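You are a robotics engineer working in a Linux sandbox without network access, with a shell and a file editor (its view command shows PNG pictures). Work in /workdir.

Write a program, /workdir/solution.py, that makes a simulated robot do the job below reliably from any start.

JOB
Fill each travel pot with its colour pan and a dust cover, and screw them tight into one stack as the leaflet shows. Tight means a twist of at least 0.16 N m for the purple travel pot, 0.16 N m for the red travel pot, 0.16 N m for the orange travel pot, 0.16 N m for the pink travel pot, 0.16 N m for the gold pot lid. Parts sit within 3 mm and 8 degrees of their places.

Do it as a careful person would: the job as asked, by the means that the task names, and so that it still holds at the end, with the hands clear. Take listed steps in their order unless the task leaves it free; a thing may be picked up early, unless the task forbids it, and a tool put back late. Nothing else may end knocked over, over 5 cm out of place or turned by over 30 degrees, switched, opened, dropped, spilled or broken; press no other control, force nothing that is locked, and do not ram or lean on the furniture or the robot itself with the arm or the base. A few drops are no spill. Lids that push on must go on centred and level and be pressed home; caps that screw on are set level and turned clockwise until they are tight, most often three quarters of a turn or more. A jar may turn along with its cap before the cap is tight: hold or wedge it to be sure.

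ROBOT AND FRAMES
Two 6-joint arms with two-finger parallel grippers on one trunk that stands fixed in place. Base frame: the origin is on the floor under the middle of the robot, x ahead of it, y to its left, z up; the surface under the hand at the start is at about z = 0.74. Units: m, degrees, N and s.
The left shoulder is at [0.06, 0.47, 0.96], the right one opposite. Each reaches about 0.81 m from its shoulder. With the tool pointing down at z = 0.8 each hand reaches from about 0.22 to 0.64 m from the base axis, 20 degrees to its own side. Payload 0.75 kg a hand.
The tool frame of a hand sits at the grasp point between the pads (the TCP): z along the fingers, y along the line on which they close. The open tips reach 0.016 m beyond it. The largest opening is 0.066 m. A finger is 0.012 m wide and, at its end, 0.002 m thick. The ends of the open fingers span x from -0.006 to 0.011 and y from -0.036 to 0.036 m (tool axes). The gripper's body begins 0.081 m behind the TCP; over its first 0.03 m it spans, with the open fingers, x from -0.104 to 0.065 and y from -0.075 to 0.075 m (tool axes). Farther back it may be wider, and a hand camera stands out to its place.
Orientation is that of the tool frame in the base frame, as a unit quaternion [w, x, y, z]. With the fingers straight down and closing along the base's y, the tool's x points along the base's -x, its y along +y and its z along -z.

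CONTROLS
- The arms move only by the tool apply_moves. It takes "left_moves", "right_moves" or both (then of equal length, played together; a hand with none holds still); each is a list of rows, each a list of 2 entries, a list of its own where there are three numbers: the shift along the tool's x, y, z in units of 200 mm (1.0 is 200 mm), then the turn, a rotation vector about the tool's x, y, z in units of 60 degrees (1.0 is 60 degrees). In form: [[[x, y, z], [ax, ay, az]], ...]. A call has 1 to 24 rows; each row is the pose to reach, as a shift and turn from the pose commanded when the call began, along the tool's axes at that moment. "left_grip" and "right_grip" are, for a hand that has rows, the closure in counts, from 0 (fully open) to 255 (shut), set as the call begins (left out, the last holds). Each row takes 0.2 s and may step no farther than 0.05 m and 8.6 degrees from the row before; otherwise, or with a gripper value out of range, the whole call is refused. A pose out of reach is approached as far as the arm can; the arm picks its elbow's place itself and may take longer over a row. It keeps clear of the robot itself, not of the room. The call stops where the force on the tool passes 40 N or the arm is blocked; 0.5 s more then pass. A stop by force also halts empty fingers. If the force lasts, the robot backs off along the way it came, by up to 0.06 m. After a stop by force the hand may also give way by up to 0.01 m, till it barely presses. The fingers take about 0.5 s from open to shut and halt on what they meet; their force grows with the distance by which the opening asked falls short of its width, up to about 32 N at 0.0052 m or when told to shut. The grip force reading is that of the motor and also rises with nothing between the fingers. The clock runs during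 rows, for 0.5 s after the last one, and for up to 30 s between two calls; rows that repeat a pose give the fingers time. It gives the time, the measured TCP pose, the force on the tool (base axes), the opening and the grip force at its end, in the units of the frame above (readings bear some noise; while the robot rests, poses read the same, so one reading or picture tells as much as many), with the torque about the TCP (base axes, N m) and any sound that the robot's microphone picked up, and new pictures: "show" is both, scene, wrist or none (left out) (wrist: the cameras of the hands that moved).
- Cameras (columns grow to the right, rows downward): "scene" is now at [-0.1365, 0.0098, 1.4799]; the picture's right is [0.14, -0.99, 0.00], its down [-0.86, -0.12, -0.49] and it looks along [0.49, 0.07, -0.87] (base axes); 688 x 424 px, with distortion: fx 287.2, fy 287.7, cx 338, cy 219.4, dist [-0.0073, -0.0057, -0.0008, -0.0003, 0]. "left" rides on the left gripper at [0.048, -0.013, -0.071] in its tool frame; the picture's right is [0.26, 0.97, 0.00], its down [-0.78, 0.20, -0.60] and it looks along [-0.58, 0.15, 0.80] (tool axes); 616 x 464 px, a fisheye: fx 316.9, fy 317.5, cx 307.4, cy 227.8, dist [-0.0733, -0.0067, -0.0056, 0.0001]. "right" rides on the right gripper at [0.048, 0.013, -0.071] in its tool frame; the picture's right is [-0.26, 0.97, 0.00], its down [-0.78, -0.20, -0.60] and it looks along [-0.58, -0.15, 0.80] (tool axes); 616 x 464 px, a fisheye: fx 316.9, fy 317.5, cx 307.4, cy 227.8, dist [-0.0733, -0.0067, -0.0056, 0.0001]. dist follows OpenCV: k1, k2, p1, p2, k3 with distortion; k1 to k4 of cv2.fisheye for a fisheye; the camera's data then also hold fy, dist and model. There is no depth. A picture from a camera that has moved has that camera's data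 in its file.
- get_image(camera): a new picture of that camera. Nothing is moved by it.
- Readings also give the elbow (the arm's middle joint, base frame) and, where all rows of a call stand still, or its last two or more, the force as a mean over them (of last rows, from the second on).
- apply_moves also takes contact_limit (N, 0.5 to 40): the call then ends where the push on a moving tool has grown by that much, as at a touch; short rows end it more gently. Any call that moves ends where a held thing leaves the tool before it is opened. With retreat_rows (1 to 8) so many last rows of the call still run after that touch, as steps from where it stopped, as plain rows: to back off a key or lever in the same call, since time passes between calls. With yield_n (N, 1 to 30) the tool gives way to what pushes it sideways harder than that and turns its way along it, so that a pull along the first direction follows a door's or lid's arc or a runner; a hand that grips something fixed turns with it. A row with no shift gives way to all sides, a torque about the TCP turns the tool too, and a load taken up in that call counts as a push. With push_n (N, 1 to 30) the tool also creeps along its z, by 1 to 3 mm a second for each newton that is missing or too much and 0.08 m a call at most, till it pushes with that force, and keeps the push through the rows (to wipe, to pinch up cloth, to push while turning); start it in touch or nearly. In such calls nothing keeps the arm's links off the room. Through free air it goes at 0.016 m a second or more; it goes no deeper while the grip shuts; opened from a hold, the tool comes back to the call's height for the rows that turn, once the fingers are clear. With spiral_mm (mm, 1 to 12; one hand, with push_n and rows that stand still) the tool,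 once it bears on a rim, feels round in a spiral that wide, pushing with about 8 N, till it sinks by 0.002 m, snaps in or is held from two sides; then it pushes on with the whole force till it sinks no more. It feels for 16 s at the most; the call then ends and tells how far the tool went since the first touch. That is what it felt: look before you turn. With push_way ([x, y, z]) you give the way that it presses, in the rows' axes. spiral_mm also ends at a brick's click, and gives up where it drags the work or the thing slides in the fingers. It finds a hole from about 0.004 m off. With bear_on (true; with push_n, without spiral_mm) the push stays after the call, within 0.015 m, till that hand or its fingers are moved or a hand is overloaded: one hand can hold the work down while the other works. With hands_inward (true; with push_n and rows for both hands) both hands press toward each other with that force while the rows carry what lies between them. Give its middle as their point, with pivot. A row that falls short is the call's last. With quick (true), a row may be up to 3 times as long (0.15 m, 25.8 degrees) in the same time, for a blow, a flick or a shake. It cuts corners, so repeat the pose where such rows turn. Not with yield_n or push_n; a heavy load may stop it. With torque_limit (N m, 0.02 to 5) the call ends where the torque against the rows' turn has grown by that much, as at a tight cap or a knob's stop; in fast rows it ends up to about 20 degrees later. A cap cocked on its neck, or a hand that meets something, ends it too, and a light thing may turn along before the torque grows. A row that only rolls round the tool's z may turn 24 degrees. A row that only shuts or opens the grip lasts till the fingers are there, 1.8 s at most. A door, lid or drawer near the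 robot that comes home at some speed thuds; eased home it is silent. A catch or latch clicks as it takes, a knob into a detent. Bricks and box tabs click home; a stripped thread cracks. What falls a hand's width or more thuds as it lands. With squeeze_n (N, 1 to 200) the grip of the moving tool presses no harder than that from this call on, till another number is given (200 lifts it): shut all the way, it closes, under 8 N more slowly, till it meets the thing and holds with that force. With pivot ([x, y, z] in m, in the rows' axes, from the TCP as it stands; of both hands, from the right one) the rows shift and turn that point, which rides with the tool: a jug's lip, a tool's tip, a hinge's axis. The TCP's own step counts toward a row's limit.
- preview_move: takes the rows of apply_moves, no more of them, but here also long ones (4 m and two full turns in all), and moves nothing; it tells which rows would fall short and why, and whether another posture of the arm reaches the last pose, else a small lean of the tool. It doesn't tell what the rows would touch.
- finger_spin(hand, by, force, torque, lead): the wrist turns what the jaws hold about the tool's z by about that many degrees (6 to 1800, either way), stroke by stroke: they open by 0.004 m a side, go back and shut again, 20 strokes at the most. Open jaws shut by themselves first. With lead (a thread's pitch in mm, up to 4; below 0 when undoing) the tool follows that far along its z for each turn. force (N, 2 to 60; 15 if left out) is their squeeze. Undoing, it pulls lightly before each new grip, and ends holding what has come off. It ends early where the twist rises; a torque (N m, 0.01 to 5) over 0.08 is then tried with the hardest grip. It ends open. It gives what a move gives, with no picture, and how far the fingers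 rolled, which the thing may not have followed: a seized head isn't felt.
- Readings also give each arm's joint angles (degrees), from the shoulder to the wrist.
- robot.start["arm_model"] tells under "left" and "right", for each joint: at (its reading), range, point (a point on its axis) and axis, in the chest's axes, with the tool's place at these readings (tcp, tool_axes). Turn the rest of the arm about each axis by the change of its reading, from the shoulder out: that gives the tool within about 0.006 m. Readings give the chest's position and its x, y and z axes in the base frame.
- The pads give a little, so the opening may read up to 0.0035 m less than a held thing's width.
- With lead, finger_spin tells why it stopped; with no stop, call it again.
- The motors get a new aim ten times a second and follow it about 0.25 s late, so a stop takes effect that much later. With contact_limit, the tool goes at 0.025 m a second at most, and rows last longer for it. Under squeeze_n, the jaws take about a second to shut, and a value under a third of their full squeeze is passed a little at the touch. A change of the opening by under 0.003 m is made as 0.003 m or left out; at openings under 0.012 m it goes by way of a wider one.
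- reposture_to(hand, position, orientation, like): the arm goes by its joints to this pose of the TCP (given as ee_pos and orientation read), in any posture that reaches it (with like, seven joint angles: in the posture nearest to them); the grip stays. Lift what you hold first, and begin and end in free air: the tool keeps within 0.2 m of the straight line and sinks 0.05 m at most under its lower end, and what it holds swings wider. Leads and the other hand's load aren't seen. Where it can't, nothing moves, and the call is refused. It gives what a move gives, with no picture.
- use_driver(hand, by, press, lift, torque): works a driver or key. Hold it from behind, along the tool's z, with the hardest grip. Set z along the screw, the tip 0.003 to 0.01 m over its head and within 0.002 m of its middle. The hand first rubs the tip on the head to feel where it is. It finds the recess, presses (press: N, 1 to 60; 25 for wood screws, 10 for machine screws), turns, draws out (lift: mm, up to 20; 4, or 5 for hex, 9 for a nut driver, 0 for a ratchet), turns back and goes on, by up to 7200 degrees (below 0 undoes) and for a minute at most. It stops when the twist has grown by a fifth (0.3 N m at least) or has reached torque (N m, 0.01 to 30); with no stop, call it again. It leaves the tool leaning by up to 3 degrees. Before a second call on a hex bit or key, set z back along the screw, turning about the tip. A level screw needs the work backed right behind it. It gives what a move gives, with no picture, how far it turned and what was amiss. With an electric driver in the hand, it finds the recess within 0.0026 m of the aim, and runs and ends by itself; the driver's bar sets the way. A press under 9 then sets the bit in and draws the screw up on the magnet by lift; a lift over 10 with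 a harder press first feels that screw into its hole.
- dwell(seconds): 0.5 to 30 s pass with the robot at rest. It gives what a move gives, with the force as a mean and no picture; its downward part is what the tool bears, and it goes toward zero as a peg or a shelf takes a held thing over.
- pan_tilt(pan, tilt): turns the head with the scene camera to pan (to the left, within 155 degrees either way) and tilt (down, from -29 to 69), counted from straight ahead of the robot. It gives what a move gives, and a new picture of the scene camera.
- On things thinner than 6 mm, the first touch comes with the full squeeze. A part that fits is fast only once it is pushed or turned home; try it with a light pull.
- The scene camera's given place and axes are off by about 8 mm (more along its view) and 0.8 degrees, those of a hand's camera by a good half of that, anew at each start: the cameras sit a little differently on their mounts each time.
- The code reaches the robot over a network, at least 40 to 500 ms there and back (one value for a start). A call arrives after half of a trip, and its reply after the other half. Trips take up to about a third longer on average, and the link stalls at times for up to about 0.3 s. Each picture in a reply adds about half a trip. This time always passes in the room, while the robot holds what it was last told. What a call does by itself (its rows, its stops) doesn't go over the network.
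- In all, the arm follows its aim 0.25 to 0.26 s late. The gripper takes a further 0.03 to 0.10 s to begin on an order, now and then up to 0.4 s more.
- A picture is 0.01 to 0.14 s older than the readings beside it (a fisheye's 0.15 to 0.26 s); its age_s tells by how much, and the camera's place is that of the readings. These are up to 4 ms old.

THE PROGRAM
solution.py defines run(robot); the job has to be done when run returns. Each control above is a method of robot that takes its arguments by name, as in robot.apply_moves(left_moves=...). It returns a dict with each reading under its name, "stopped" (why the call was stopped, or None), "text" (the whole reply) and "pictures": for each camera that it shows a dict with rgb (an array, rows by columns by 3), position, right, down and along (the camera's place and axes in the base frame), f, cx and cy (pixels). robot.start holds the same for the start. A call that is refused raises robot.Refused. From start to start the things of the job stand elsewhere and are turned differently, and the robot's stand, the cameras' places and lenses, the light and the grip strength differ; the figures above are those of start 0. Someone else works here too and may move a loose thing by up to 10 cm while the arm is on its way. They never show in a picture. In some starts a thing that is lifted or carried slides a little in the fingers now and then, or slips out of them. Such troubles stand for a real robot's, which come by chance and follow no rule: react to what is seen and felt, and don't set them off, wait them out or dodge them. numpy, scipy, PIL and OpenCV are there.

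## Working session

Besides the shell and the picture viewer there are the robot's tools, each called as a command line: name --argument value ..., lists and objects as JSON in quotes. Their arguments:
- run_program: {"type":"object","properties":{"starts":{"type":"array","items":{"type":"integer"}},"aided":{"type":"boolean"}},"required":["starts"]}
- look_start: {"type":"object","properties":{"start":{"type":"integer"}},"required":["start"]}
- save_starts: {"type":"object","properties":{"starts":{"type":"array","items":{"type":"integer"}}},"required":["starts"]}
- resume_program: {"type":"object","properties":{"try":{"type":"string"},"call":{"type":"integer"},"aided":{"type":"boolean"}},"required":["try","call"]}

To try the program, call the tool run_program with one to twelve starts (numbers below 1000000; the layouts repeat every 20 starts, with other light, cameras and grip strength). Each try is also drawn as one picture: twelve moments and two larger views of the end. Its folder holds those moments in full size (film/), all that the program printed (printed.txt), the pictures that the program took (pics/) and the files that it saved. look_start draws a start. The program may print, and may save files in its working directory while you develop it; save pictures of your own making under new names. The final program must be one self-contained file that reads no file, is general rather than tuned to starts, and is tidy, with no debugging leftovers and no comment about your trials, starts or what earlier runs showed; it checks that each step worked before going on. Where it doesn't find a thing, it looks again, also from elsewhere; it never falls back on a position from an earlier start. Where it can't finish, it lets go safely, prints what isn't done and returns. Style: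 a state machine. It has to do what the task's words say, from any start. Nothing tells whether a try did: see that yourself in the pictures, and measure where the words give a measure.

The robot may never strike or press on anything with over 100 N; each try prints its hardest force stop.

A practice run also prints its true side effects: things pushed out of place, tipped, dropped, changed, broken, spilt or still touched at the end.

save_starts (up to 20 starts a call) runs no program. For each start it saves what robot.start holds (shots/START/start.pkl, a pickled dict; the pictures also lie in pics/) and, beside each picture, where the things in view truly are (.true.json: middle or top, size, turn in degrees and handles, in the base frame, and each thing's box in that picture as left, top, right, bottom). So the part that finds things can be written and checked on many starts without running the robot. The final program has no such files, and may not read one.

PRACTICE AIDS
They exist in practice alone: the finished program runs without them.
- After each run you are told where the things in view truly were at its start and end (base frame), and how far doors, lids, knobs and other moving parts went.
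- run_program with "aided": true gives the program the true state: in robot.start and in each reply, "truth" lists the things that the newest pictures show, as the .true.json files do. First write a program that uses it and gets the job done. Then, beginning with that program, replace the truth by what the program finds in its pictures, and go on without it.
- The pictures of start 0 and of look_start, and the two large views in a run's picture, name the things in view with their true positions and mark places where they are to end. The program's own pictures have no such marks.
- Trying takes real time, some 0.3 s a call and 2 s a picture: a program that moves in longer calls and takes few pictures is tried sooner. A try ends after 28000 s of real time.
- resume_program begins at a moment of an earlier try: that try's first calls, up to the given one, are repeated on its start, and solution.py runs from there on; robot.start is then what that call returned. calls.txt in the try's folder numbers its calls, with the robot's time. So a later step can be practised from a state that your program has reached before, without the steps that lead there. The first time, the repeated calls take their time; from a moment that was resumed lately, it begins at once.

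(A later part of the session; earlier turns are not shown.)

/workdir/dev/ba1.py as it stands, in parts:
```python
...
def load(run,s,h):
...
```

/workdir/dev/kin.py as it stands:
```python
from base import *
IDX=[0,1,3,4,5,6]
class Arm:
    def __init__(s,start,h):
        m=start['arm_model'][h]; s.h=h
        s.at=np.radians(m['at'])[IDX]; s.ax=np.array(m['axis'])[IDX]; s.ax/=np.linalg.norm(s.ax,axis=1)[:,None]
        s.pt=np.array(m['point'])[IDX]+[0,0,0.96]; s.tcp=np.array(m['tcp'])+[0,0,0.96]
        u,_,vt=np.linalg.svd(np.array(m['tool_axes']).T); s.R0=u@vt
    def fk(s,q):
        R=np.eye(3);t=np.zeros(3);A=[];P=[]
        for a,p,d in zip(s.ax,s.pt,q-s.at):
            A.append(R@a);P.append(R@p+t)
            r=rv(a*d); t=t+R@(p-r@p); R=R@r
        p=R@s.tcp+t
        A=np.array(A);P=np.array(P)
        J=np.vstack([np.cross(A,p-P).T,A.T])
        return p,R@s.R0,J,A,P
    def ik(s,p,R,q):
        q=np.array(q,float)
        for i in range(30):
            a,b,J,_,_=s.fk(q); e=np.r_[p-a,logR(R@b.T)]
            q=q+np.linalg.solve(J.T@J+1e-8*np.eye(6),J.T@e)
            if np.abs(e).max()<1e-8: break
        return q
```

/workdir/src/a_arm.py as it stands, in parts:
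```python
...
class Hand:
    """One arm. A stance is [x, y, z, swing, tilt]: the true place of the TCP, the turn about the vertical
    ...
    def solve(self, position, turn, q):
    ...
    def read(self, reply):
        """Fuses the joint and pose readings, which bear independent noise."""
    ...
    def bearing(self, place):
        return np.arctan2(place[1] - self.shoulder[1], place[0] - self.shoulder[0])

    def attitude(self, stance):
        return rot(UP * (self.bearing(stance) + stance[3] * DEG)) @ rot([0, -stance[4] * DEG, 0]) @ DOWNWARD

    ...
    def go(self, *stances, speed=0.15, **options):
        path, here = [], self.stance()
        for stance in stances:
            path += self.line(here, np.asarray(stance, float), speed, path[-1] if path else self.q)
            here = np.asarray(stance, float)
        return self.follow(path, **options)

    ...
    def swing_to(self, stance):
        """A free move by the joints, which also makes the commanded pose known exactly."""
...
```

```bash
cd /workdir && cat dev/cam.py dev/ba1.py; cat dev/e8.py; ls runs/009_start1 runs/009_start1/pics | head -60
```

```text
import numpy as np, cv2
from base import *
class Cam:
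    def __init__(s,p):
        s.rgb=p['rgb']; s.p=np.array(p['position'],float)
        u,_,vt=np.linalg.svd(np.array([p['right'],p['down'],p['along']]).T); s.R=u@vt
        s.f=np.array([p['f'],p['fy']]); s.c=np.array([p['cx'],p['cy']]); s.k=np.array(p['dist']); s.fish=p['model']=='fisheye'
    def pc(s,c):
        k=s.k
        if s.fish:
            r=np.hypot(c[...,0],c[...,1])+1e-12;t=np.arctan2(r,c[...,2]);t2=t*t
            g=t*(1+t2*(k[0]+t2*(k[1]+t2*(k[2]+t2*k[3]))))/r
            return c[...,:2]*g[...,None]*s.f+s.c
        x=c[...,0]/c[...,2];y=c[...,1]/c[...,2];r2=x*x+y*y;g=1+r2*(k[0]+r2*(k[1]+r2*k[4]))
        return np.stack([x*g+2*k[2]*x*y+k[3]*(r2+2*x*x),y*g+k[2]*(r2+2*y*y)+2*k[3]*x*y],-1)*s.f+s.c
    def proj(s,P,p=None,R=None):
        return s.pc((P-(s.p if p is None else p))@(s.R if R is None else R))
    def rayc(s,uv):
        m=(np.asarray(uv,float)-s.c)/s.f;k=s.k
        if s.fish:
            td=np.linalg.norm(m,axis=-1)+1e-12;t=td.copy()
            for _ in range(12):
                t2=t*t;t=td/(1+t2*(k[0]+t2*(k[1]+t2*(k[2]+t2*k[3]))))
            return np.concatenate([m*(np.sin(t)/td)[...,None],np.cos(t)[...,None]],-1)
        x=m.copy()
        for _ in range(6):
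            x=x+(uv-s.pc(np.concatenate([x,np.ones_like(x[...,:1])],-1)))/s.f
        d=np.concatenate([x,np.ones_like(x[...,:1])],-1); return d/np.linalg.norm(d,axis=-1,keepdims=True)
def circ(c,r,n=72):
    a=np.linspace(0,2*np.pi,n,endpoint=False)
    return np.asarray(c)+r*np.stack([np.cos(a),np.sin(a),0*a],-1)
def draw(im,uv,col,sc=1,closed=True):
    cv2.polylines(im,[np.round(((uv+0.5)*sc-0.5)*16).astype(np.int32)],closed,col,1,cv2.LINE_AA,4)
import sys,json; sys.path.insert(0,'dev')
from cam import *
from kin import *
from scipy.optimize import least_squares
from scipy.sparse import lil_matrix
DIM=dict(pot_rn=0.022,pot_ri=0.019,pot_h=0.0315,pot_hb=0.0255,pot_r=0.025,pan_r=0.0175,pan_h=0.011,cov_r=0.0185,cov_h=0.001,lid_r=0.025)
def shape(kind,D):
    if kind in('pot','black'):
        solid=[(0,D['pot_r'],0,D['pot_hb']),(D['pot_ri'],D['pot_rn'],0,D['pot_h'])]
        c=[(D['pot_rn'],D['pot_h']),(D['pot_ri'],D['pot_h']),(D['pot_r'],D['pot_hb']),(D['pot_r'],0)]
        return c,solid
    if kind=='pan': return [(D['pan_r'],D['pan_h'])],[]
    if kind=='cover': return [(D['cov_r'],D['cov_h'])],[(0,0.006,0,0.010)]
def kind_of(n):
    return 'black' if 'black' in n else 'pot' if 'travel' in n else 'pan' if 'colour pan' in n else 'cover' if 'cover' in n else None
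def model(kind,D,C,n=60):
    cs,solid=shape(kind,D); a=np.linspace(0,2*np.pi,n,endpoint=False)
    cid=np.repeat(np.arange(len(cs)),n); ang=np.tile(a,len(cs)); rz=np.array(cs)[cid]
    P=np.stack([rz[:,0]*np.cos(ang),rz[:,0]*np.sin(ang),rz[:,1]],-1)
    d=C-P; d/=np.linalg.norm(d,axis=1)[:,None]
    Q=P[:,None]+d[:,None]*np.linspace(0.001,0.045,45)[None,:,None]; rr=np.hypot(Q[...,0],Q[...,1]); ok=np.ones(len(P),bool)
    for r0,r1,z0,z1 in solid: ok&=~((rr>r0-0.0003*(r0==0))&(rr<r1+0.0000)&(Q[...,2]>z0)&(Q[...,2]<z1)).any(1)
    facing=(d[:,0]*np.cos(ang)+d[:,1]*np.sin(ang))
    if kind in('pot','black'):
        ok&=~((cid==3)&(facing<0.15))
        ok&=~((cid==2)&(facing>0.0))
        # rim outer: only where it is the silhouette against the table
        t=(D['pot_h']-D['pot_hb'])/d[:,2]; sh=np.hypot(P[:,0]-d[:,0]*t,P[:,1]-d[:,1]*t)
        ok&=~((cid==0)&((facing>0)|(sh<D['pot_r']+0.0005)))
        if kind=='black': ok&=cid!=1
    return cid[ok],ang[ok]
def points(kind,D,cid,ang):
    rz=np.array(shape(kind,D)[0])[cid]
    return np.stack([rz[:,0]*np.cos(ang),rz[:,0]*np.sin(ang),rz[:,1]],-1)
def prep(C):
    im=C.rgb.astype('f4'); C.im=cv2.GaussianBlur(im,(0,0),0.7)
    g=cv2.GaussianBlur(im,(0,0),1.2); gx=cv2.Sobel(g,-1,1,0)/8;gy=cv2.Sobel(g,-1,0,1)/8
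    C.S=np.stack([(gx*gx).sum(2),(gx*gy).sum(2),(gy*gy).sum(2)],-1)
def samp(im,uv): return cv2.remap(im,uv[...,0].astype('f4'),uv[...,1].astype('f4'),cv2.INTER_LINEAR,borderMode=cv2.BORDER_REPLICATE)
def edge(C,uv,nr,L,mode='grad'):
    t=np.arange(-L-1,L+1.01,0.5); pr=samp(C.im,uv[:,None]+nr[:,None]*t[None,:,None])
    if mode=='ridge':
        m=pr.min(2); g=m[:,2:-2]*1.0-0.25*(m[:,:-4]+m[:,4:]); g=g-g.min(1)[:,None]
    else: g=np.linalg.norm(pr[:,3:-1]-pr[:,1:-3],axis=2)
    t=t[2:-2]; k=np.argmax(g*np.exp(-0.5*(t/L)**2),1); i=np.arange(len(uv))
    for _ in range(2):
        k=np.clip(k,1,len(t)-2); k=k+np.argmax(np.stack([g[i,k-1],g[i,k],g[i,k+1]],1),1)-1
    ok=(k>0)&(k<len(t)-1); k=np.clip(k,1,len(t)-2); a,b,c=g[i,k-1],g[i,k],g[i,k+1]
    off=t[k]+0.25*np.clip((a-c)/np.minimum(a-2*b+c,-1e-6),-1,1)
    return off,b*ok
def normals(C,P,ang,p,R):
    uv=C.proj(P,p,R); T=np.stack([-np.sin(ang),np.cos(ang),0*ang],-1); t=C.proj(P+T*1e-4,p,R)-uv; t/=np.linalg.norm(t,axis=1)[:,None]
    return uv,np.stack([-t[:,1],t[:,0]],-1)
def fmask(rgbs):
    m=np.percentile(np.array([r.max(2) for r in rgbs]),85,axis=0)<75
    m=cv2.morphologyEx(m.astype('u1'),cv2.MORPH_OPEN,np.ones((3,3)))
    return cv2.dilate(m,np.ones((11,11)))>0
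def free(C,uv):
    u=np.round(uv).astype(int); ok=(u[:,0]>4)&(u[:,0]<611)&(u[:,1]>4)&(u[:,1]<459)
    ok[ok]=~C.mask[u[ok,1],u[ok,0]]; return ok
def coarse(C,objs,p,R,L):
    out=[]
    for k,(kind,xy) in enumerate(objs):
        o=np.r_[xy,0.74]; c=(o-p)@R
        if c[2]<0.5*np.linalg.norm(c) or np.linalg.norm(c)>0.42 or (p-o)[2]/np.linalg.norm(c)<0.35: continue
        cid,ang=model(kind,DIM,p-o,36); uv,nr=normals(C,points(kind,DIM,cid,ang)+o,ang,p,R)
        if free(C,uv).mean()<0.8: continue
        out.append((uv,nr))
    if not out: return None
    uv=np.concatenate([o[0] for o in out]);nr=np.concatenate([o[1] for o in out])
    return out
def shift(C,uv,nr,L):
    g=np.mgrid[-L:L+1,-L:L+1].reshape(2,-1).T[:,::-1]
    S=samp(C.S,uv[:,None]+g[None]); v=np.sqrt(np.maximum(S[...,0]*nr[:,:1]**2+2*S[...,1]*nr[:,:1]*nr[:,1:]+S[...,2]*nr[:,1:]**2,0))
    w=np.sqrt(np.maximum(S[...,0]*nr[:,1:]**2-2*S[...,1]*nr[:,:1]*nr[:,1:]+S[...,2]*nr[:,:1]**2,0))
    sc=np.minimum(np.maximum(v-w,0),10).mean(0); k=sc.argmax(); return g[k],sc[k]
def pnp(C,P,uv,nr,p,R,p0,R0,w=1):
    def res(x):
        pp=p+x[:3];RR=rv(x[3:])@R
        return np.r_[((C.proj(P,pp,RR)-uv)*nr).sum(1)*w,(pp-p0)/0.01,logR(RR@R0.T)/0.05]
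    x=least_squares(res,np.zeros(6),loss='soft_l1',f_scale=0.7).x
    return p+x[:3],rv(x[3:])@R
def measure(C,objs,p,R,L):
    obs=[]
    for k,(kind,xy) in enumerate(objs):
        o=np.r_[xy,0.74]; c=(o-p)@R
        if c[2]<0.5*np.linalg.norm(c) or np.linalg.norm(c)>0.42 or (p-o)[2]/np.linalg.norm(c)<0.35: continue
        cid,ang=model(kind,DIM,p-o,int(np.clip(8/np.linalg.norm(c),20,60))); P=points(kind,DIM,cid,ang)+o
        uv,nr=normals(C,P,ang,p,R); ok=free(C,uv)
        if ok.mean()<0.6: continue
        off,s=edge(C,uv,nr,L,'ridge' if kind=='pan' else 'grad'); ok&=s>5
        obs.append((k,cid[ok],ang[ok],(uv+nr*off[:,None])[ok],nr[ok],P[ok]))
    return obs
def load(run,s,h):
    L=pickle.load(open(f'runs/{run}_start{s}/log.pkl','rb'))
    T={}
    for t,r,c in L:
        for x in r.get('truth') or []:
            if kind_of(x['name']): T[tuple(x['centre'])]=x
    objs=[(kind_of(x['name']),np.array(x['centre'][:2])) for x in T.values()]
    V=[]
    for t,r,c in L:
        if h in r.get('pictures',{}) and r[h+'_gripper_width']>0.065:
            C=Cam(r['pictures'][h]);C.r=r;C.cmd=c[h];prep(C);V.append(C)
    m=fmask([C.rgb for C in V])
    for C in V: C.mask=m
    return objs,V
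def init(C,objs):
    p,R=C.p,C.R
    for L in (22,6):
        out=coarse(C,objs,p,R,L)
        if out is None or len(out)<3: return False
        # per-object shift -> pnp
        P=[];U=[];N=[]
        for uv,nr in out:
            d,sc=shift(C,uv,nr,L)
            if sc<3.5: continue
            c=uv.mean(0); ray=R@C.rayc(c); X=p+ray*(0.75-p[2])/ray[2]
            P+=[X,X];U+=[c+d,c+d];N+=[[1,0],[0,1]]
        if len(P)<6: return False
        p,R=pnp(C,np.array(P),np.array(U),np.array(N),p,R,C.p,C.R,0.7)
    for L in (4,3):
        obs=measure(C,objs,p,R,L)
        p,R=pnp(C,np.concatenate([o[5] for o in obs]),np.concatenate([o[3] for o in obs]),np.concatenate([o[4] for o in obs]),p,R,C.p,C.R)
    C.tp,C.tR=p,R; return True
def bundle(V,objs,freeD=(),lens=True):
    objs0=[o[1].copy() for o in objs]; objs=list(objs); f0=V[0].f.copy();c0=V[0].c.copy(); D=dict(DIM); ln=np.zeros(4);k0=V[0].k.copy()
    for it in range(2):
        O=[measure(C,objs,C.tp,C.tR,2.5) for C in V]
        no=len(objs);nd=len(freeD); ng=2*no+nd+4
        def res_view(i,x,g):
            C=V[i]; DD=dict(D)
            for n,v in zip(freeD,g[2*no:2*no+nd]): DD[n]=D[n]+v
            l=ln+g[-4:]; C.f=f0*(1+l[0]); C.c=c0+l[1:3]*317; C.k=k0+[l[3],0,0,0]
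            P=np.concatenate([points(objs[o[0]][0],DD,o[1],o[2])+np.r_[objs[o[0]][1]+g[2*o[0]:2*o[0]+2],0.74] for o in O[i]])
            return ((C.proj(P,C.tp+x[:3],rv(x[3:])@C.tR)-np.concatenate([o[3] for o in O[i]]))*np.concatenate([o[4] for o in O[i]])).sum(1)
        X=np.zeros((len(V),6));g=np.zeros(ng)
        for gi in range(3):
            n=ng+6*len(V);H=np.zeros((n,n));b=np.zeros(n);rs=[]
            for i in range(len(V)):
                r=res_view(i,X[i],g); J=np.zeros((len(r),ng+6)); seen={o[0] for o in O[i]}
                for j in range(ng):
                    if j<2*no and j//2 not in seen: continue
                    e=np.zeros(ng);e[j]=1e-6;J[:,j]=(res_view(i,X[i],g+e)-r)/1e-6
                for j in range(6):
                    e=np.zeros(6);e[j]=1e-6;J[:,ng+j]=(res_view(i,X[i]+e,g)-r)/1e-6
                w=1/(1+(r/0.5)**2)/0.8**2; idx=np.r_[np.arange(ng),ng+6*i+np.arange(6)]
                H[np.ix_(idx,idx)]+=J.T@(J*w[:,None]);b[idx]+=J.T@(w*r);rs.append(r)
            pw=np.r_[np.full(2*no,1/0.0003**2),np.full(nd,1/0.002**2),np.full(4,1/(0.02 if lens else 1e-6)**2),np.full(6*len(V),1/0.1**2)]
            pr=np.r_[(np.array([o[1] for o in objs])-objs0).ravel()+g[:2*no],g[2*no:2*no+nd],ln+g[-4:],X.ravel()]
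            d=-np.linalg.solve(H+np.diag(pw),b+pw*pr); g+=d[:ng];X+=d[ng:].reshape(-1,6)
        for C,x in zip(V,X): C.tp=C.tp+x[:3];C.tR=rv(x[3:])@C.tR
        objs=[(k,xy+g[2*i:2*i+2]) for i,(k,xy) in enumerate(objs)]; ln=ln+g[-4:]
        for n,v in zip(freeD,g[2*no:2*no+nd]): D[n]+=v
        for C in V: C.f=f0*(1+ln[0]);C.c=c0+ln[1:3]*317;C.k=k0+[ln[3],0,0,0]
    for C,r,o in zip(V,rs,O): C.med=np.median(abs(r));C.nobj=len(o)
    return objs,D,ln
if __name__=='__main__':
    out={}
    for run,s in [('004',0),('004',5)]+[('009',s) for s in (1,2,3,4,7,10,11,14,15,19)]:
        for h in ('right','left'):
            objs,V=load(run,s,h); V=[C for C in V if init(C,objs)]
            fd=[k for k in DIM if k not in('lid_r','cov_h')]
            o2,D,ln=bundle(V,objs,fd)
            print(s,h,len(V),'med %.2f max %.2f'%(np.median([C.med for C in V]),max(C.med for C in V)),' '.join('%.2f'%(D[k]*1000) for k in fd),'lens',np.round(ln*[100,317,317,100],2),flush=True)
            out[s,h]=dict(objs=o2,ln=ln,V=[dict(tp=C.tp,tR=C.tR,p=C.p,R=C.R,med=C.med,nobj=C.nobj,r={k:v for k,v in C.r.items() if k not in('pictures','truth')},cmd=C.cmd) for C in V])
    print(fd)
    pickle.dump(out,open('dev/ba1.pkl','wb'))
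def run(robot):
    b=B(robot); rng=np.random.default_rng(1)
    park={'left':[0.25,0.40,1.02],'right':[0.25,-0.40,1.02]}
    for h in park:
        R=reach_pose(h,park[h]); b.cmd[h]=(np.array(park[h]),R); b.rec(robot.reposture_to(hand=h,position=park[h],orientation=R2q(R)),'rep')
    for h,sg in (('right',-1),('left',1)):
        for p,t in (([0.32,sg*0.25,0.93],0),([0.45,sg*0.25,0.93],0),([0.40,sg*0.08,0.86],0),([0.50,sg*0.10,0.86],0),([0.54,sg*0.03,0.86],25),([0.40,-sg*0.1,0.88],50),([0.40,-sg*0.1,0.90],88),([0.36,0,0.92],0)):
            p=np.array(p); R=reach_pose(h,p,0,t,0.62)
            b.go(h,p,R); b.log[-1]=('far',)+b.log[-1][1:]
            for k in range(6):
                d=rng.normal(size=3); d*=0.016/np.linalg.norm(d); w=rng.normal(size=3)*0.02
                if k%2==0: d0,w0=d,w
                else: d,w=-d0,-w0
                b.go(h,p+d,R@rv(w),step=(0.004,0.01,0.04)[k//2],hold=k//2%2); b.log[-1]=(h,)+b.log[-1][1:]
        b.go(h,park[h],reach_pose(h,park[h]))
    b.log=[(t,{k:v for k,v in r.items() if k not in('pictures','truth')},c) for t,r,c in b.log]
    b.save()
    print(robot.start['arm_model']['right'])
runs/009_start1:
calls.txt
film
film.png
log.pkl
pics
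printed.txt
solution.py

runs/009_start1/pics:
000_left.json
000_left.png
000_right.json
000_right.png
000_scene.json
000_scene.png
003_scene.json
003_scene.png
005_right.json
005_right.png
007_right.json
007_right.png
008_right.json
008_right.png
009_right.json
009_right.png
011_right.json
011_right.png
014_right.json
014_right.png
015_right.json
015_right.png
017_right.json
017_right.png
018_right.json
018_right.png
020_right.json
020_right.png
021_right.json
021_right.png
024_right.json
024_right.png
026_right.json
026_right.png
027_right.json
027_right.png
028_right.json
028_right.png
033_left.json
033_left.png
034_left.json
034_left.png
035_left.json
035_left.png
037_left.json
037_left.png
038_left.json
038_left.png
041_left.json
041_left.png
```

```bash
cd /workdir && cat dev/fing.py dev/ba3.py dev/base.py dev/plot.py dev/sheet.py
```

```text
import sys; sys.path.insert(0,'dev')
from ba1 import *
rows=pickle.load(open('dev/ba2.pkl','rb'))
MOUNT={'right':(np.array([0.0481,0.0127,-0.0711]),np.array([[-0.2555,-0.776,-0.5767],[0.9668,-0.2052,-0.1524],[0,-0.5965,0.8026]])),
       'left':(np.array([0.0481,-0.0127,-0.071]),np.array([[0.2565,-0.7757,-0.5767],[0.9665,0.2059,0.153],[0,-0.5966,0.8025]]))}
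W=np.array([1/0.0005]*3+[1/0.002]*3)
post={}
for k,info in rows.items():
    if len(info)<8 or k[0] in (0,5): continue
    J=np.vstack([np.hstack([i['Jm'],i['Jc'],np.vstack([np.c_[i['P'][2]-i['P'][1],i['P'][4]-i['P'][2],np.eye(3)],np.zeros((3,5))])])*W[:,None] for i in info]);e=np.concatenate([i['e']*W for i in info])
    pr=np.r_[[1/0.004]*3,[1/0.007]*3,[1/0.04]*6,[1/0.003]*5]
    Cv=np.linalg.inv(J.T@J+np.diag(pr**2)); x=Cv@J.T@e; post[k]=(x[:6],Cv[:6,:6])
# lines: two end points each (x, y beyond the inner face, z)
G=np.array([[[-0.006,0,0.013],[-0.020,0,-0.045]],[[0.005,0,0.016],[-0.004,0,0.016]],[[0.007,0.002,0.014],[0.016,0.010,-0.020]]])
def pts(G,w,n=(14,5,12)):
    P=[];T=[]
    for s in (-1,1):
        for g,m in zip(G,n):
            a,b=(g+[0,w/2,0])*[1,s,1]; t=np.linspace(0,1,m)[:,None]; P.append(a+t*(b-a)); T.append(np.tile((b-a)/np.linalg.norm(b-a),(m,1)))
    return np.vstack(P),np.vstack(T)
def pose(h,m): return MOUNT[h][0]+m[:3],rv(m[3:])@MOUNT[h][1]
def meas(C,h,m,w,G,L):
    P,T=pts(G,w); p,R=pose(h,m); uv=C.proj(P,p,R); t=C.proj(P+T*1e-4,p,R)-uv; t/=np.linalg.norm(t,axis=1)[:,None]; nr=np.c_[-t[:,1],t[:,0]]
    off,s=edge(C,uv,nr,L); return uv+nr*off[:,None],nr,s>15
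V={}
for k in post:
    s,h=k; L=pickle.load(open(f'runs/009_start{s}/log.pkl','rb')); V[k]=[]
    for t,r,c in L:
        if t=='finger' and h in r['pictures'] and r[h+'_gripper_width']>0.03:
            C=Cam(r['pictures'][h]);C.c=C.c+[0.9,0.3];prep(C);del C.S;C.w=r[h+'_gripper_width'];V[k].append(C)
M={k:post[k][0].copy() for k in post}; keys=list(post)
for it,L in enumerate((14,10,6,4,3,3)):
    O={k:[meas(C,k[1],M[k],C.w,G,L) for C in V[k]] for k in keys}
    G0=G.copy()
    def res(k,m,G): return np.concatenate([((C.proj(pts(G,C.w)[0],*pose(k[1],m))-o[0])*o[1]).sum(1)*o[2] for C,o in zip(V[k],O[k])])
    for gi in range(3):
        n=18+6*len(keys);H=np.zeros((n,n));b=np.zeros(n);rs=[]
        for i,k in enumerate(keys):
            r=res(k,M[k],G); J=np.array([(res(k,M[k],G+1e-6*e.reshape(G.shape))-r)/1e-6 for e in np.eye(18)]+[(res(k,M[k]+1e-6*e,G)-r)/1e-6 for e in np.eye(6)]).T
            w=1/(1+(r/(L/6))**2)/1.0**2; idx=np.r_[np.arange(18),18+6*i+np.arange(6)]
            H[np.ix_(idx,idx)]+=J.T@(J*w[:,None]);b[idx]+=J.T@(w*r);rs.append(r)
            I=np.linalg.inv(post[k][1]); j=idx[18:]; H[np.ix_(j,j)]+=I; b[j]+=I@(M[k]-post[k][0])
        H[:18,:18]+=np.eye(18)/0.002**2; b[:18]+=(G-G0).ravel()/0.002**2
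        d=-np.linalg.solve(H,b); G=G+d[:18].reshape(G.shape)
        for i,k in enumerate(keys): M[k]+=d[18+6*i:24+6*i]
    print(L,'med',np.median(abs(np.concatenate(rs))),np.percentile(abs(np.concatenate(rs)),90))
print(np.round(G*1000,2).reshape(3,6),[C.w for C in V[keys[0]]])
D=np.array([M[k]-post[k][0] for k in keys]); print('diff mm',np.round(D[:,:3].std(0)*1000,2),'sd BA',np.round(np.sqrt(np.diag(post[keys[0]][1]))*1000,2)); A=np.array([M[k] for k in keys]); print('mount mean',A.mean(0)*1000,'sd',A.std(0)*1000)
ims=[]
for k in keys[:2]:
    for C in V[k][1:]:
        im=cv2.cvtColor(C.rgb,cv2.COLOR_RGB2BGR); im=cv2.resize(im,None,fx=1.6,fy=1.6)
        for u in C.proj(pts(G,C.w)[0],*pose(k[1],M[k])): cv2.circle(im,tuple(np.round((u+.5)*1.6-.5).astype(int)),1,(0,255,0),-1)
        ims.append(im[150:650,100:900])
from sheet import sheet; sheet(ims,2,'view/a.png')
pickle.dump((G,M),open('dev/fing.pkl','wb'))
import sys; sys.path.insert(0,'dev')
from kin import *
rows=pickle.load(open('dev/ba2.pkl','rb'))
W=np.array([1/0.0003]*3+[1/0.0015]*3)
def grav(i):
    ax,P=i['ax'],i['P']; z=i['R'][:,2]
    ms=[(1,1.4,(P[1]+P[2])/2),(2,1.0,(P[2]+P[4])/2),(4,0.4,P[4]+0.05*z),(5,0.7,i['t']-0.11*z-0.015*i['R'][:,0])]
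    return np.array([sum(np.cross(c-P[j],[0,0,-9.8*m])@ax[j] for k,m,c in ms if k>=j) for j in range(6)])
def fit(terms,shared=False):
    tot=[];X=[]
    for k,info in rows.items():
        if len(info)<8: continue
        Js=[]
        for i in info:
            cols=[i['Jc'],i['Jm']]
            if 'g' in terms: cols.append(i['Jc']*grav(i))
            if 'b' in terms:
                lag=np.degrees(i['qc']-i['q'])-np.array([0,-1.2,-0.4,0,0,0]); cols.append(i['Jc']*np.clip(lag/np.array([.15,.6,.35,.15,.2,.15]),-1,1))
            if 's' in terms: cols.append(i['Jc']*(i['q']-np.mean([j['q'] for j in info],0)))
            if 'l' in terms: cols.append(np.vstack([np.c_[i['P'][2]-i['P'][1],i['P'][4]-i['P'][2],np.eye(3)],np.zeros((3,5))]))
            Js.append(np.hstack(cols)*W[:,None])
        J=np.vstack(Js);e=np.concatenate([i['e']*W for i in info])
        pr=np.r_[[1/0.04]*6,[1/0.004]*3,[1/0.01]*3,[1/0.005]*6*('g' in terms),[1/0.003]*6*('b' in terms),[1/0.01]*6*('s' in terms),[1/0.004]*5*('l' in terms)]
        H=J.T@J+np.diag(pr**2); x=np.linalg.solve(H,J.T@e)
        # leave one out
        r=[]
        for n in range(len(info)):
            m=np.ones(len(e),bool);m[6*n:6*n+6]=False
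            xx=np.linalg.solve(J[m].T@J[m]+np.diag(pr**2),J[m].T@e[m]); r.append((e-J@xx)[~m]/W)
        tot+=r; X.append(x)
    tot=np.array(tot);X=np.array(X)
    print(terms,'LOO median pos',np.round(np.median(abs(tot[:,:3]),0)*1000,2),'rot',np.round(np.degrees(np.median(abs(tot[:,3:]),0)),3),'rms',np.round(tot[:,:3].std(0)*1000,2))
    if terms: print('   mean',np.round(np.degrees(X[:,12:].mean(0)),2),'\n   std ',np.round(np.degrees(X[:,12:].std(0)),2))
    return X
X=fit('')
print(np.round(np.degrees(X[:,:6]),1)); print(np.round(X[:,6:9].mean(0)*1000,1),np.round(X[:,6:9].std(0)*1000,1),np.round(np.degrees(X[:,9:].std(0)),2))
for t in ('g','b','s','l','gb','gbs'): fit(t)
import numpy as np, cv2, pickle, time
from scipy.spatial.transform import Rotation as Rot

def q2R(q): return Rot.from_quat([q[1],q[2],q[3],q[0]]).as_matrix()
def R2q(R):
    q=Rot.from_matrix(R).as_quat(); return [q[3],q[0],q[1],q[2]]
def rv(v): return Rot.from_rotvec(np.asarray(v,float)).as_matrix()
def logR(R): return Rot.from_matrix(R).as_rotvec()
DOWN=np.diag([-1.,1.,-1.])
def Rz(d): return rv([0,0,np.radians(d)])
def Ry(d): return rv([0,np.radians(d),0])
def Rx(d): return rv([np.radians(d),0,0])
np.set_printoptions(precision=4,suppress=True,linewidth=200)

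class B:
    def __init__(s,robot):
        s.r=robot; s.last=robot.start; s.log=[]
        s.cmd={h:s.pose(h) for h in ('left','right')}
    def pose(s,h): return np.array(s.last[h+'_ee_pos']),q2R(s.last[h+'_orientation'])
    def rec(s,r,tag=''):
        s.last=r; s.log.append((tag,r,{h:s.cmd[h] for h in s.cmd})); return r
    def go(s,h,p,R,step=0.03,ang=7,hold=0,**kw):
        while True:
            p0,R0=s.cmd[h]
            d=R0.T@(np.asarray(p)-p0); w=logR(R0.T@R)
            n=max(1,int(np.ceil(max(np.linalg.norm(d)/step,np.degrees(np.linalg.norm(w))/ang))))
            m=min(n,24-hold)
            rows=[[list(d*(i+1)/n/0.2),list(np.degrees(w)*(i+1)/n/60)] for i in range(m)]
            if m==n: rows+=[rows[-1]]*hold
            k=dict(kw)
            if m<n: k.pop('show',None)
            r=s.r.apply_moves(**{h+'_moves':rows},**k)
            s.cmd[h]=(p0+R0@d*m/n,R0@rv(w*m/n))
            s.rec(r,'go')
            if r['stopped']:
                print('STOP',r['stopped']); s.cmd[h]=s.pose(h); return r
            if m==n: return r
    def save(s,name='log.pkl'):
        pickle.dump(s.log,open(name,'wb'))
SH={'left':np.array([0.06,0.47,0.96]),'right':np.array([0.06,-0.47,0.96])}
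def reach_pose(h,p,roll=0,tilt=None,lim=0.58):
    p=np.asarray(p,float); d=p-SH[h]; az=np.degrees(np.arctan2(d[1],d[0]))
    for t in ([tilt] if tilt is not None else range(0,70,2)):
        R=Rz(az)@Ry(-t)@DOWN@Rz(roll)
        if np.linalg.norm(p-0.2*R[:,2]-SH[h])<lim: return R
    return None
def truth(r):
    t=r.get('truth')
    return t
def find(r,name):
    for t in r.get('truth') or []:
        if name in t['name']: return t
def brief(b,h,tag='',names=()):
    r=b.last; pm,Rm=b.pose(h)
    s=f"[{r['clock']}] {tag} p {pm} e {(pm-b.cmd[h][0])*1000} de {np.round(np.degrees(logR(Rm@b.cmd[h][1].T)),1)} F {r[h+'_wrist_force']} M {r[h+'_moment']} w {r[h+'_gripper_width']} gf {r[h+'_finger_force']} q7 {r[h+'_joint angles'][6]}"
    for n in names:
        t=find(r,n)
        if t: s+=f"\n      {n}: {t['centre']} yaw {t['yaw']} tilt {t['tilt']} z {t['foot_top_z']}"
    extra=[l for l in r['text'].split('\n') if not l.startswith(('left_','right_','clock','chest','head','left joints','right joints'))]
    print(s, extra if extra else '', r['stopped'] or '')
def servo(b,h,p,R,n=4,tol=0.0007,**kw):
    b.go(h,p,R,hold=1,**kw)
    for i in range(n):
        pm,Rm=b.pose(h); e=np.asarray(p)-pm
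        if np.linalg.norm(e)<tol: break
        b.go(h,b.cmd[h][0]+e*0.8,rv(0.7*logR(R@Rm.T))@b.cmd[h][1],hold=1)
def snap(b,cam):
    r=b.r.get_image(camera=cam); 
    if 'clock' not in r:
        r={**b.last,**r}
    return b.rec(r,'snap')
import numpy as np,cv2
COL=[(200,0,0),(0,0,220),(0,150,0),(0,150,220),(200,0,200),(150,150,0),(0,0,0),(120,120,120)]
def panel(series,title='',W=330,H=280,line=False,ylim=None,xlim=None):
    im=np.full((H,W,3),255,np.uint8)
    xs=np.concatenate([np.asarray(s[0],float) for s in series]);ys=np.concatenate([np.asarray(s[1],float) for s in series])
    x0,x1=xlim or (np.nanmin(xs),np.nanmax(xs));y0,y1=ylim or (np.nanmin(ys),np.nanmax(ys))
    if x1==x0:x1+=1
    if y1==y0:y1+=1
    fx=lambda x:int(45+(x-x0)/(x1-x0)*(W-55)); fy=lambda y:int(H-22-(y-y0)/(y1-y0)*(H-44))
    def ticks(a,b):
        st=10**np.floor(np.log10((b-a)/3)); st*= 5 if (b-a)/st>20 else 2 if (b-a)/st>8 else 1
        return np.arange(np.ceil(a/st),np.floor(b/st)+1)*st
    for t in ticks(x0,x1):
        cv2.line(im,(fx(t),20),(fx(t),H-20),(150,)*3 if abs(t)<1e-12 else (225,)*3);cv2.putText(im,f'{t:.4g}',(fx(t)-10,H-6),0,0.35,(0,0,0))
    for t in ticks(y0,y1):
        cv2.line(im,(42,fy(t)),(W-8,fy(t)),(150,)*3 if abs(t)<1e-12 else (225,)*3);cv2.putText(im,f'{t:.4g}',(2,fy(t)+4),0,0.35,(0,0,0))
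    for k,s in enumerate(series):
        pts=[(fx(x),fy(y)) for x,y in zip(*s[:2]) if np.isfinite(x) and np.isfinite(y)]
        for p in pts: cv2.circle(im,p,2,COL[k%8],-1)
        if line and len(pts)>1: cv2.polylines(im,[np.array(pts,np.int32)],False,COL[k%8],1,cv2.LINE_AA)
    cv2.putText(im,title,(45,14),0,0.45,(0,0,0));return im
def grid(ps,cols,out='/workdir/view/a.png'):
    while len(ps)%cols: ps=ps+[ps[0]*0+255]
    cv2.imwrite(out,np.vstack([np.hstack(ps[i:i+cols]) for i in range(0,len(ps),cols)]))
import sys,cv2,numpy as np,glob,os
def sheet(ims,cols,out,scale=1,labels=None):
    ims=[cv2.resize(i,None,fx=scale,fy=scale,interpolation=cv2.INTER_CUBIC if scale>1 else cv2.INTER_AREA) for i in ims]
    H=max(i.shape[0] for i in ims);W=max(i.shape[1] for i in ims)
    o=[]
    for k,i in enumerate(ims):
        z=np.zeros((H,W,3),np.uint8); z[:i.shape[0],:i.shape[1]]=i
        if labels: cv2.putText(z,str(labels[k]),(3,14),0,0.5,(0,0,0),3);cv2.putText(z,str(labels[k]),(3,14),0,0.5,(0,255,255),1)
        o.append(z)
    while len(o)%cols: o.append(o[0]*0)
    cv2.imwrite(out,np.vstack([np.hstack(o[i:i+cols]) for i in range(0,len(o),cols)]))
if __name__=='__main__':
    cols=int(sys.argv[1]);sc=float(sys.argv[2]);fs=sys.argv[3:]
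    sheet([cv2.imread(f) for f in fs],cols,'/workdir/view/a.png',sc,[os.path.basename(f)[:-4] for f in fs])
```

```bash
cd /workdir && python3 dev/sheet.py 3 0.85 runs/009_start1/pics/005_right.png runs/009_start1/pics/007_right.png runs/009_start1/pics/009_right.png runs/009_start1/pics/014_right.png runs/009_start1/pics/018_right.png runs/009_start1/pics/033_left.png; sed -n 1,200p dev/e6.py | head -50
```

```text
def run(robot):
    b=B(robot)
    T=robot.start['truth']
    park={'left':[0.25,0.40,1.02],'right':[0.25,-0.40,1.02]}
    for h in park: b.go(h,park[h],reach_pose(h,park[h]))
    r=robot.pan_tilt(pan=0,tilt=50); b.rec(r,'scene')
    for h,sg in (('right',-1),('left',1)):
        p=np.array([0.42,sg*0.07,0.89]); R=reach_pose(h,p,0,0,0.6)
        b.go(h,p,R,hold=2)
        for g in (64,128,192,255,0):
            b.go(h,p,R,hold=5,show='wrist',**{h+'_grip':g}); b.log[-1]=('finger',)+b.log[-1][1:]
            print(h,g,b.last[h+'_gripper_width'],b.last[h+'_finger_force'])
        for roll in (-160,-100,-40,40,100,160):
            b.go(h,p,R@Rz(roll/2)) if roll==-160 else None
            b.go(h,p,R@Rz(roll),hold=2,show='wrist'); b.log[-1]=('roll',)+b.log[-1][1:]
        b.go(h,p,R@Rz(60))
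        for p,t in (([0.34,sg*0.02,0.85],0),([0.50,sg*0.12,0.85],0),([0.52,0,0.86],30),([0.40,sg*0.05,0.95],55)):
            b.go(h,p,reach_pose(h,p,0,t,0.61),hold=2,show='wrist'); b.log[-1]=('pose',)+b.log[-1][1:]
        b.go(h,park[h],reach_pose(h,park[h]))
    b.save()
```

View /workdir/view/a.png

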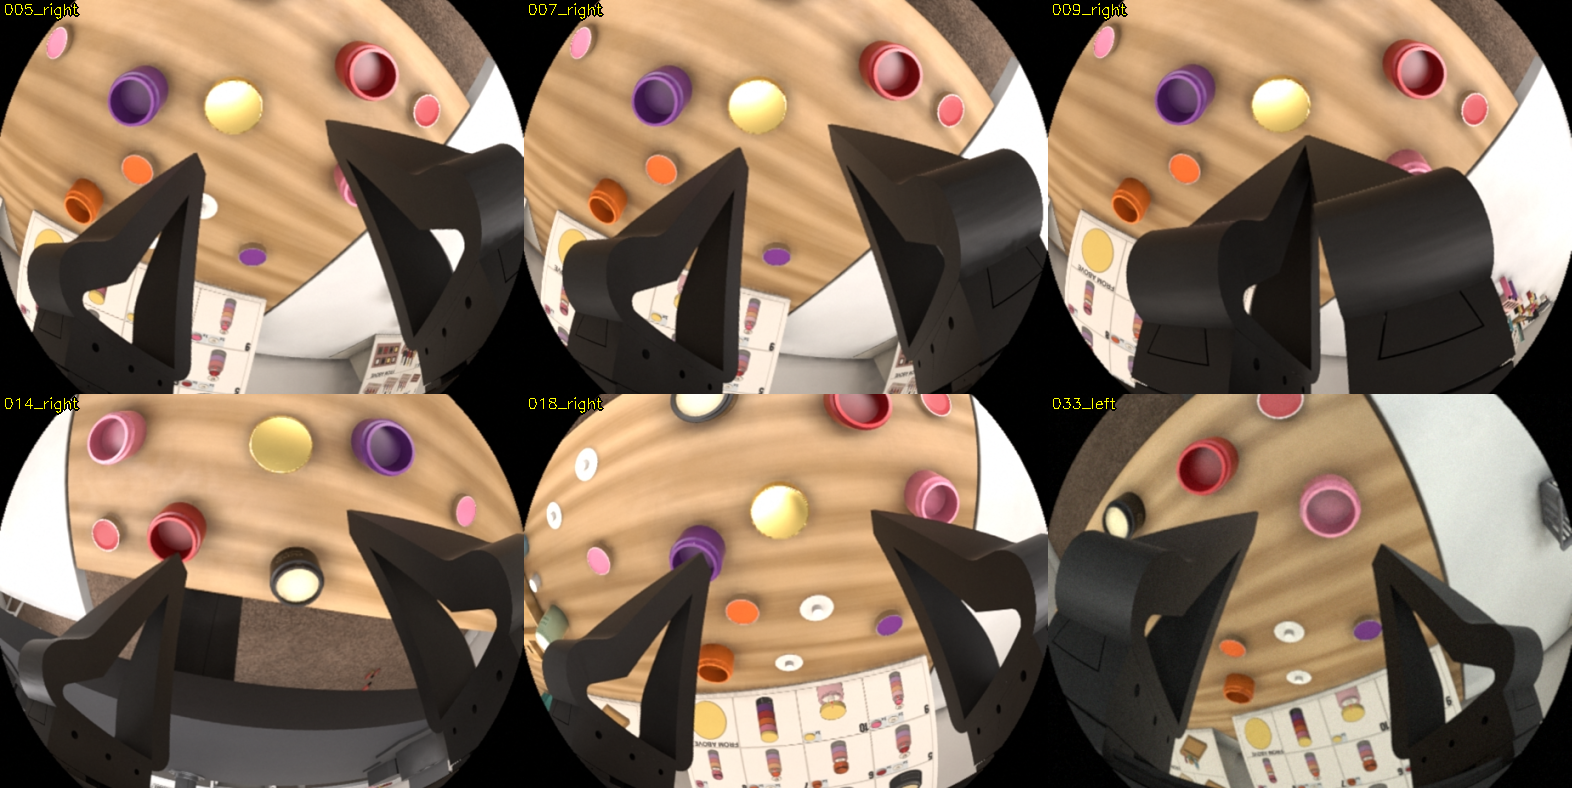

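```bash
cd /workdir && ls shots/3 shots/3/pics && python3 - <<'EOF'
import json,glob,pickle,numpy as np
exec(open('src/a_arm.py').read())
class R: pass
allp={}
for s in range(20):
    T={}
    for f in glob.glob(f'shots/{s}/pics/*.true.json'):
        d=json.load(open(f)); 
        if s==3 and 'scene' in f: print(str(d)[:700])
        for x in (d if isinstance(d,list) else d['things']):
            T[tuple(x['centre'])]=x
    allp[s]=list(T.values())
pickle.dump(allp,open('dev/layouts.pkl','wb'))
r=R(); r.start=pickle.load(open('shots/1/start.pkl','rb'))
H={n:Hand(r,n) for n in('left','right')}
print(np.degrees(H['left'].limits).round())
for s in range(20):
    out=[];n=0
    for x in allp[s]:
        if not any(k in x['name'] for k in('travel','balm','colour pan','dust cover','gold')): continue
        n+=1
        best=None
        for h in H.values():
            for t in range(0,70):
                st=np.r_[x['centre'][:2],0.76,0,t]; w=st[:3]-0.2*h.attitude(st)[:,2]
                if np.linalg.norm(w-h.shoulder)<0.595:
                    if best is None or t<best[0]:
                        q=h.solve(st[:3],h.attitude(st),np.radians([-h.side*np.degrees(h.bearing(st)),40,70,0,70-t,0])); best=(t,h.name[0],round(np.degrees(q[4])),x['name'].split()[-1])
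                    break
        if best[0]>15: out.append(best)
    print(s,n,sorted(out,reverse=True))
EOF
```

```text
shots/3:
pics
start.pkl

shots/3/pics:
000_left.json
000_left.png
000_left.true.json
000_right.json
000_right.png
000_right.true.json
000_scene.json
000_scene.png
000_scene.true.json
{'time_s': 0.0, 'things': [{'name': 'black balm pot', 'centre': [0.492, -0.104, 0.756], 'size': [0.05, 0.05, 0.032], 'yaw': -143.0, 'tilt': 0, 'foot_top_z': [0.74, 0.771], 'box': [343, 219, 360, 238]}, {'name': 'purple colour pan', 'centre': [0.606, -0.157, 0.745], 'size': [0.036, 0.036, 0.011], 'yaw': 73.0, 'tilt': 0, 'foot_top_z': [0.74, 0.751], 'box': [359, 196, 370, 207]}, {'name': 'dust cover', 'centre': [0.58, -0.336, 0.745], 'size': [0.037, 0.037, 0.01], 'yaw': -105.0, 'tilt': 0, 'foot_top_z': [0.74, 0.75], 'box': [417, 201, 429, 210]}, {'name': 'red colour pan', 'centre': [0.506, -0.354, 0.745], 'size': [0.036, 0.036, 0.011], 'yaw': -25.0, 'tilt': 0, 'foot_top_z': [0.74, 0.751], 'box
[[-175.  175.]
 [-104.   70.]
 [   2.  178.]
 [-175.  175.]
 [-105.  126.]
 [-175.  175.]]
0 14 []
1 14 [(35, 'r', 40, 'cover'), (32, 'l', 43, 'pan'), (19, 'r', 58, 'cover')]
2 14 [(23, 'r', 54, 'cover')]
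3 14 [(30, 'r', 46, 'pot')]
4 14 [(30, 'l', 45, 'pot')]
5 14 [(26, 'l', 51, 'pot'), (19, 'r', 58, 'cover')]
6 14 [(21, 'l', 56, 'pan')]
7 14 [(20, 'l', 58, 'pot')]
8 14 [(22, 'r', 55, 'pot')]
9 14 [(34, 'l', 41, 'cover'), (29, 'r', 46, 'cover'), (27, 'r', 49, 'pan'), (22, 'r', 55, 'cover')]
10 14 [(21, 'l', 56, 'pan')]
11 14 [(27, 'l', 50, 'cover'), (24, 'r', 53, 'pot')]
12 14 [(20, 'r', 57, 'pan')]
13 14 [(35, 'l', 40, 'pot'), (17, 'l', 61, 'pan')]
14 14 [(36, 'l', 38, 'lid'), (23, 'l', 54, 'pot'), (20, 'r', 58, 'cover')]
15 14 [(19, 'r', 59, 'pan')]
16 14 [(24, 'r', 53, 'pot'), (20, 'l', 58, 'pan')]
17 14 [(19, 'l', 59, 'lid')]
18 14 [(19, 'l', 58, 'pan'), (18, 'r', 59, 'cover')]
19 14 [(35, 'r', 40, 'cover'), (26, 'l', 51, 'pot'), (22, 'l', 54, 'pot')]
```

```bash
cd /workdir && cat > dev/e14.py <<'EOF'
import pickle,time
def run(robot):
    H={n:Hand(robot,n) for n in('left','right')}; log=[]
    def keep(h,r,tag):
        log.append(dict(hand=h.name,q=h.q.copy(),width=h.width,pic=r['pictures'][h.name],truth=r.get('truth'),tag=tag))
    for h in H.values(): keep(h,robot.start,'start')
    for h in H.values(): h.swing_to([0.25,h.side*0.4,1.02,0,0])
    for h in H.values():
        s=h.side
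        for k,st in enumerate(([0.33,s*0.22,0.95,s*43,0],[0.45,s*0.24,0.95,s*30,0],[0.57,s*0.20,0.94,s*25,15],[0.47,s*0.02,0.93,-s*20,22],[0.34,s*0.03,0.90,s*100,0],[0.42,s*0.25,0.90,s*150,0],[0.40,s*0.1,0.89,-s*70,0])):
            r=h.go(st,speed=0.25,show='wrist'); keep(h,r,k)
        h.go([0.25,s*0.4,1.02,0,0],speed=0.25)
    pickle.dump(dict(log=log,start={k:v for k,v in robot.start.items() if k!='pictures'}),open('log.pkl','wb'))
EOF
cat src/a_arm.py dev/e14.py > solution.py
```

```text
(no output)
```

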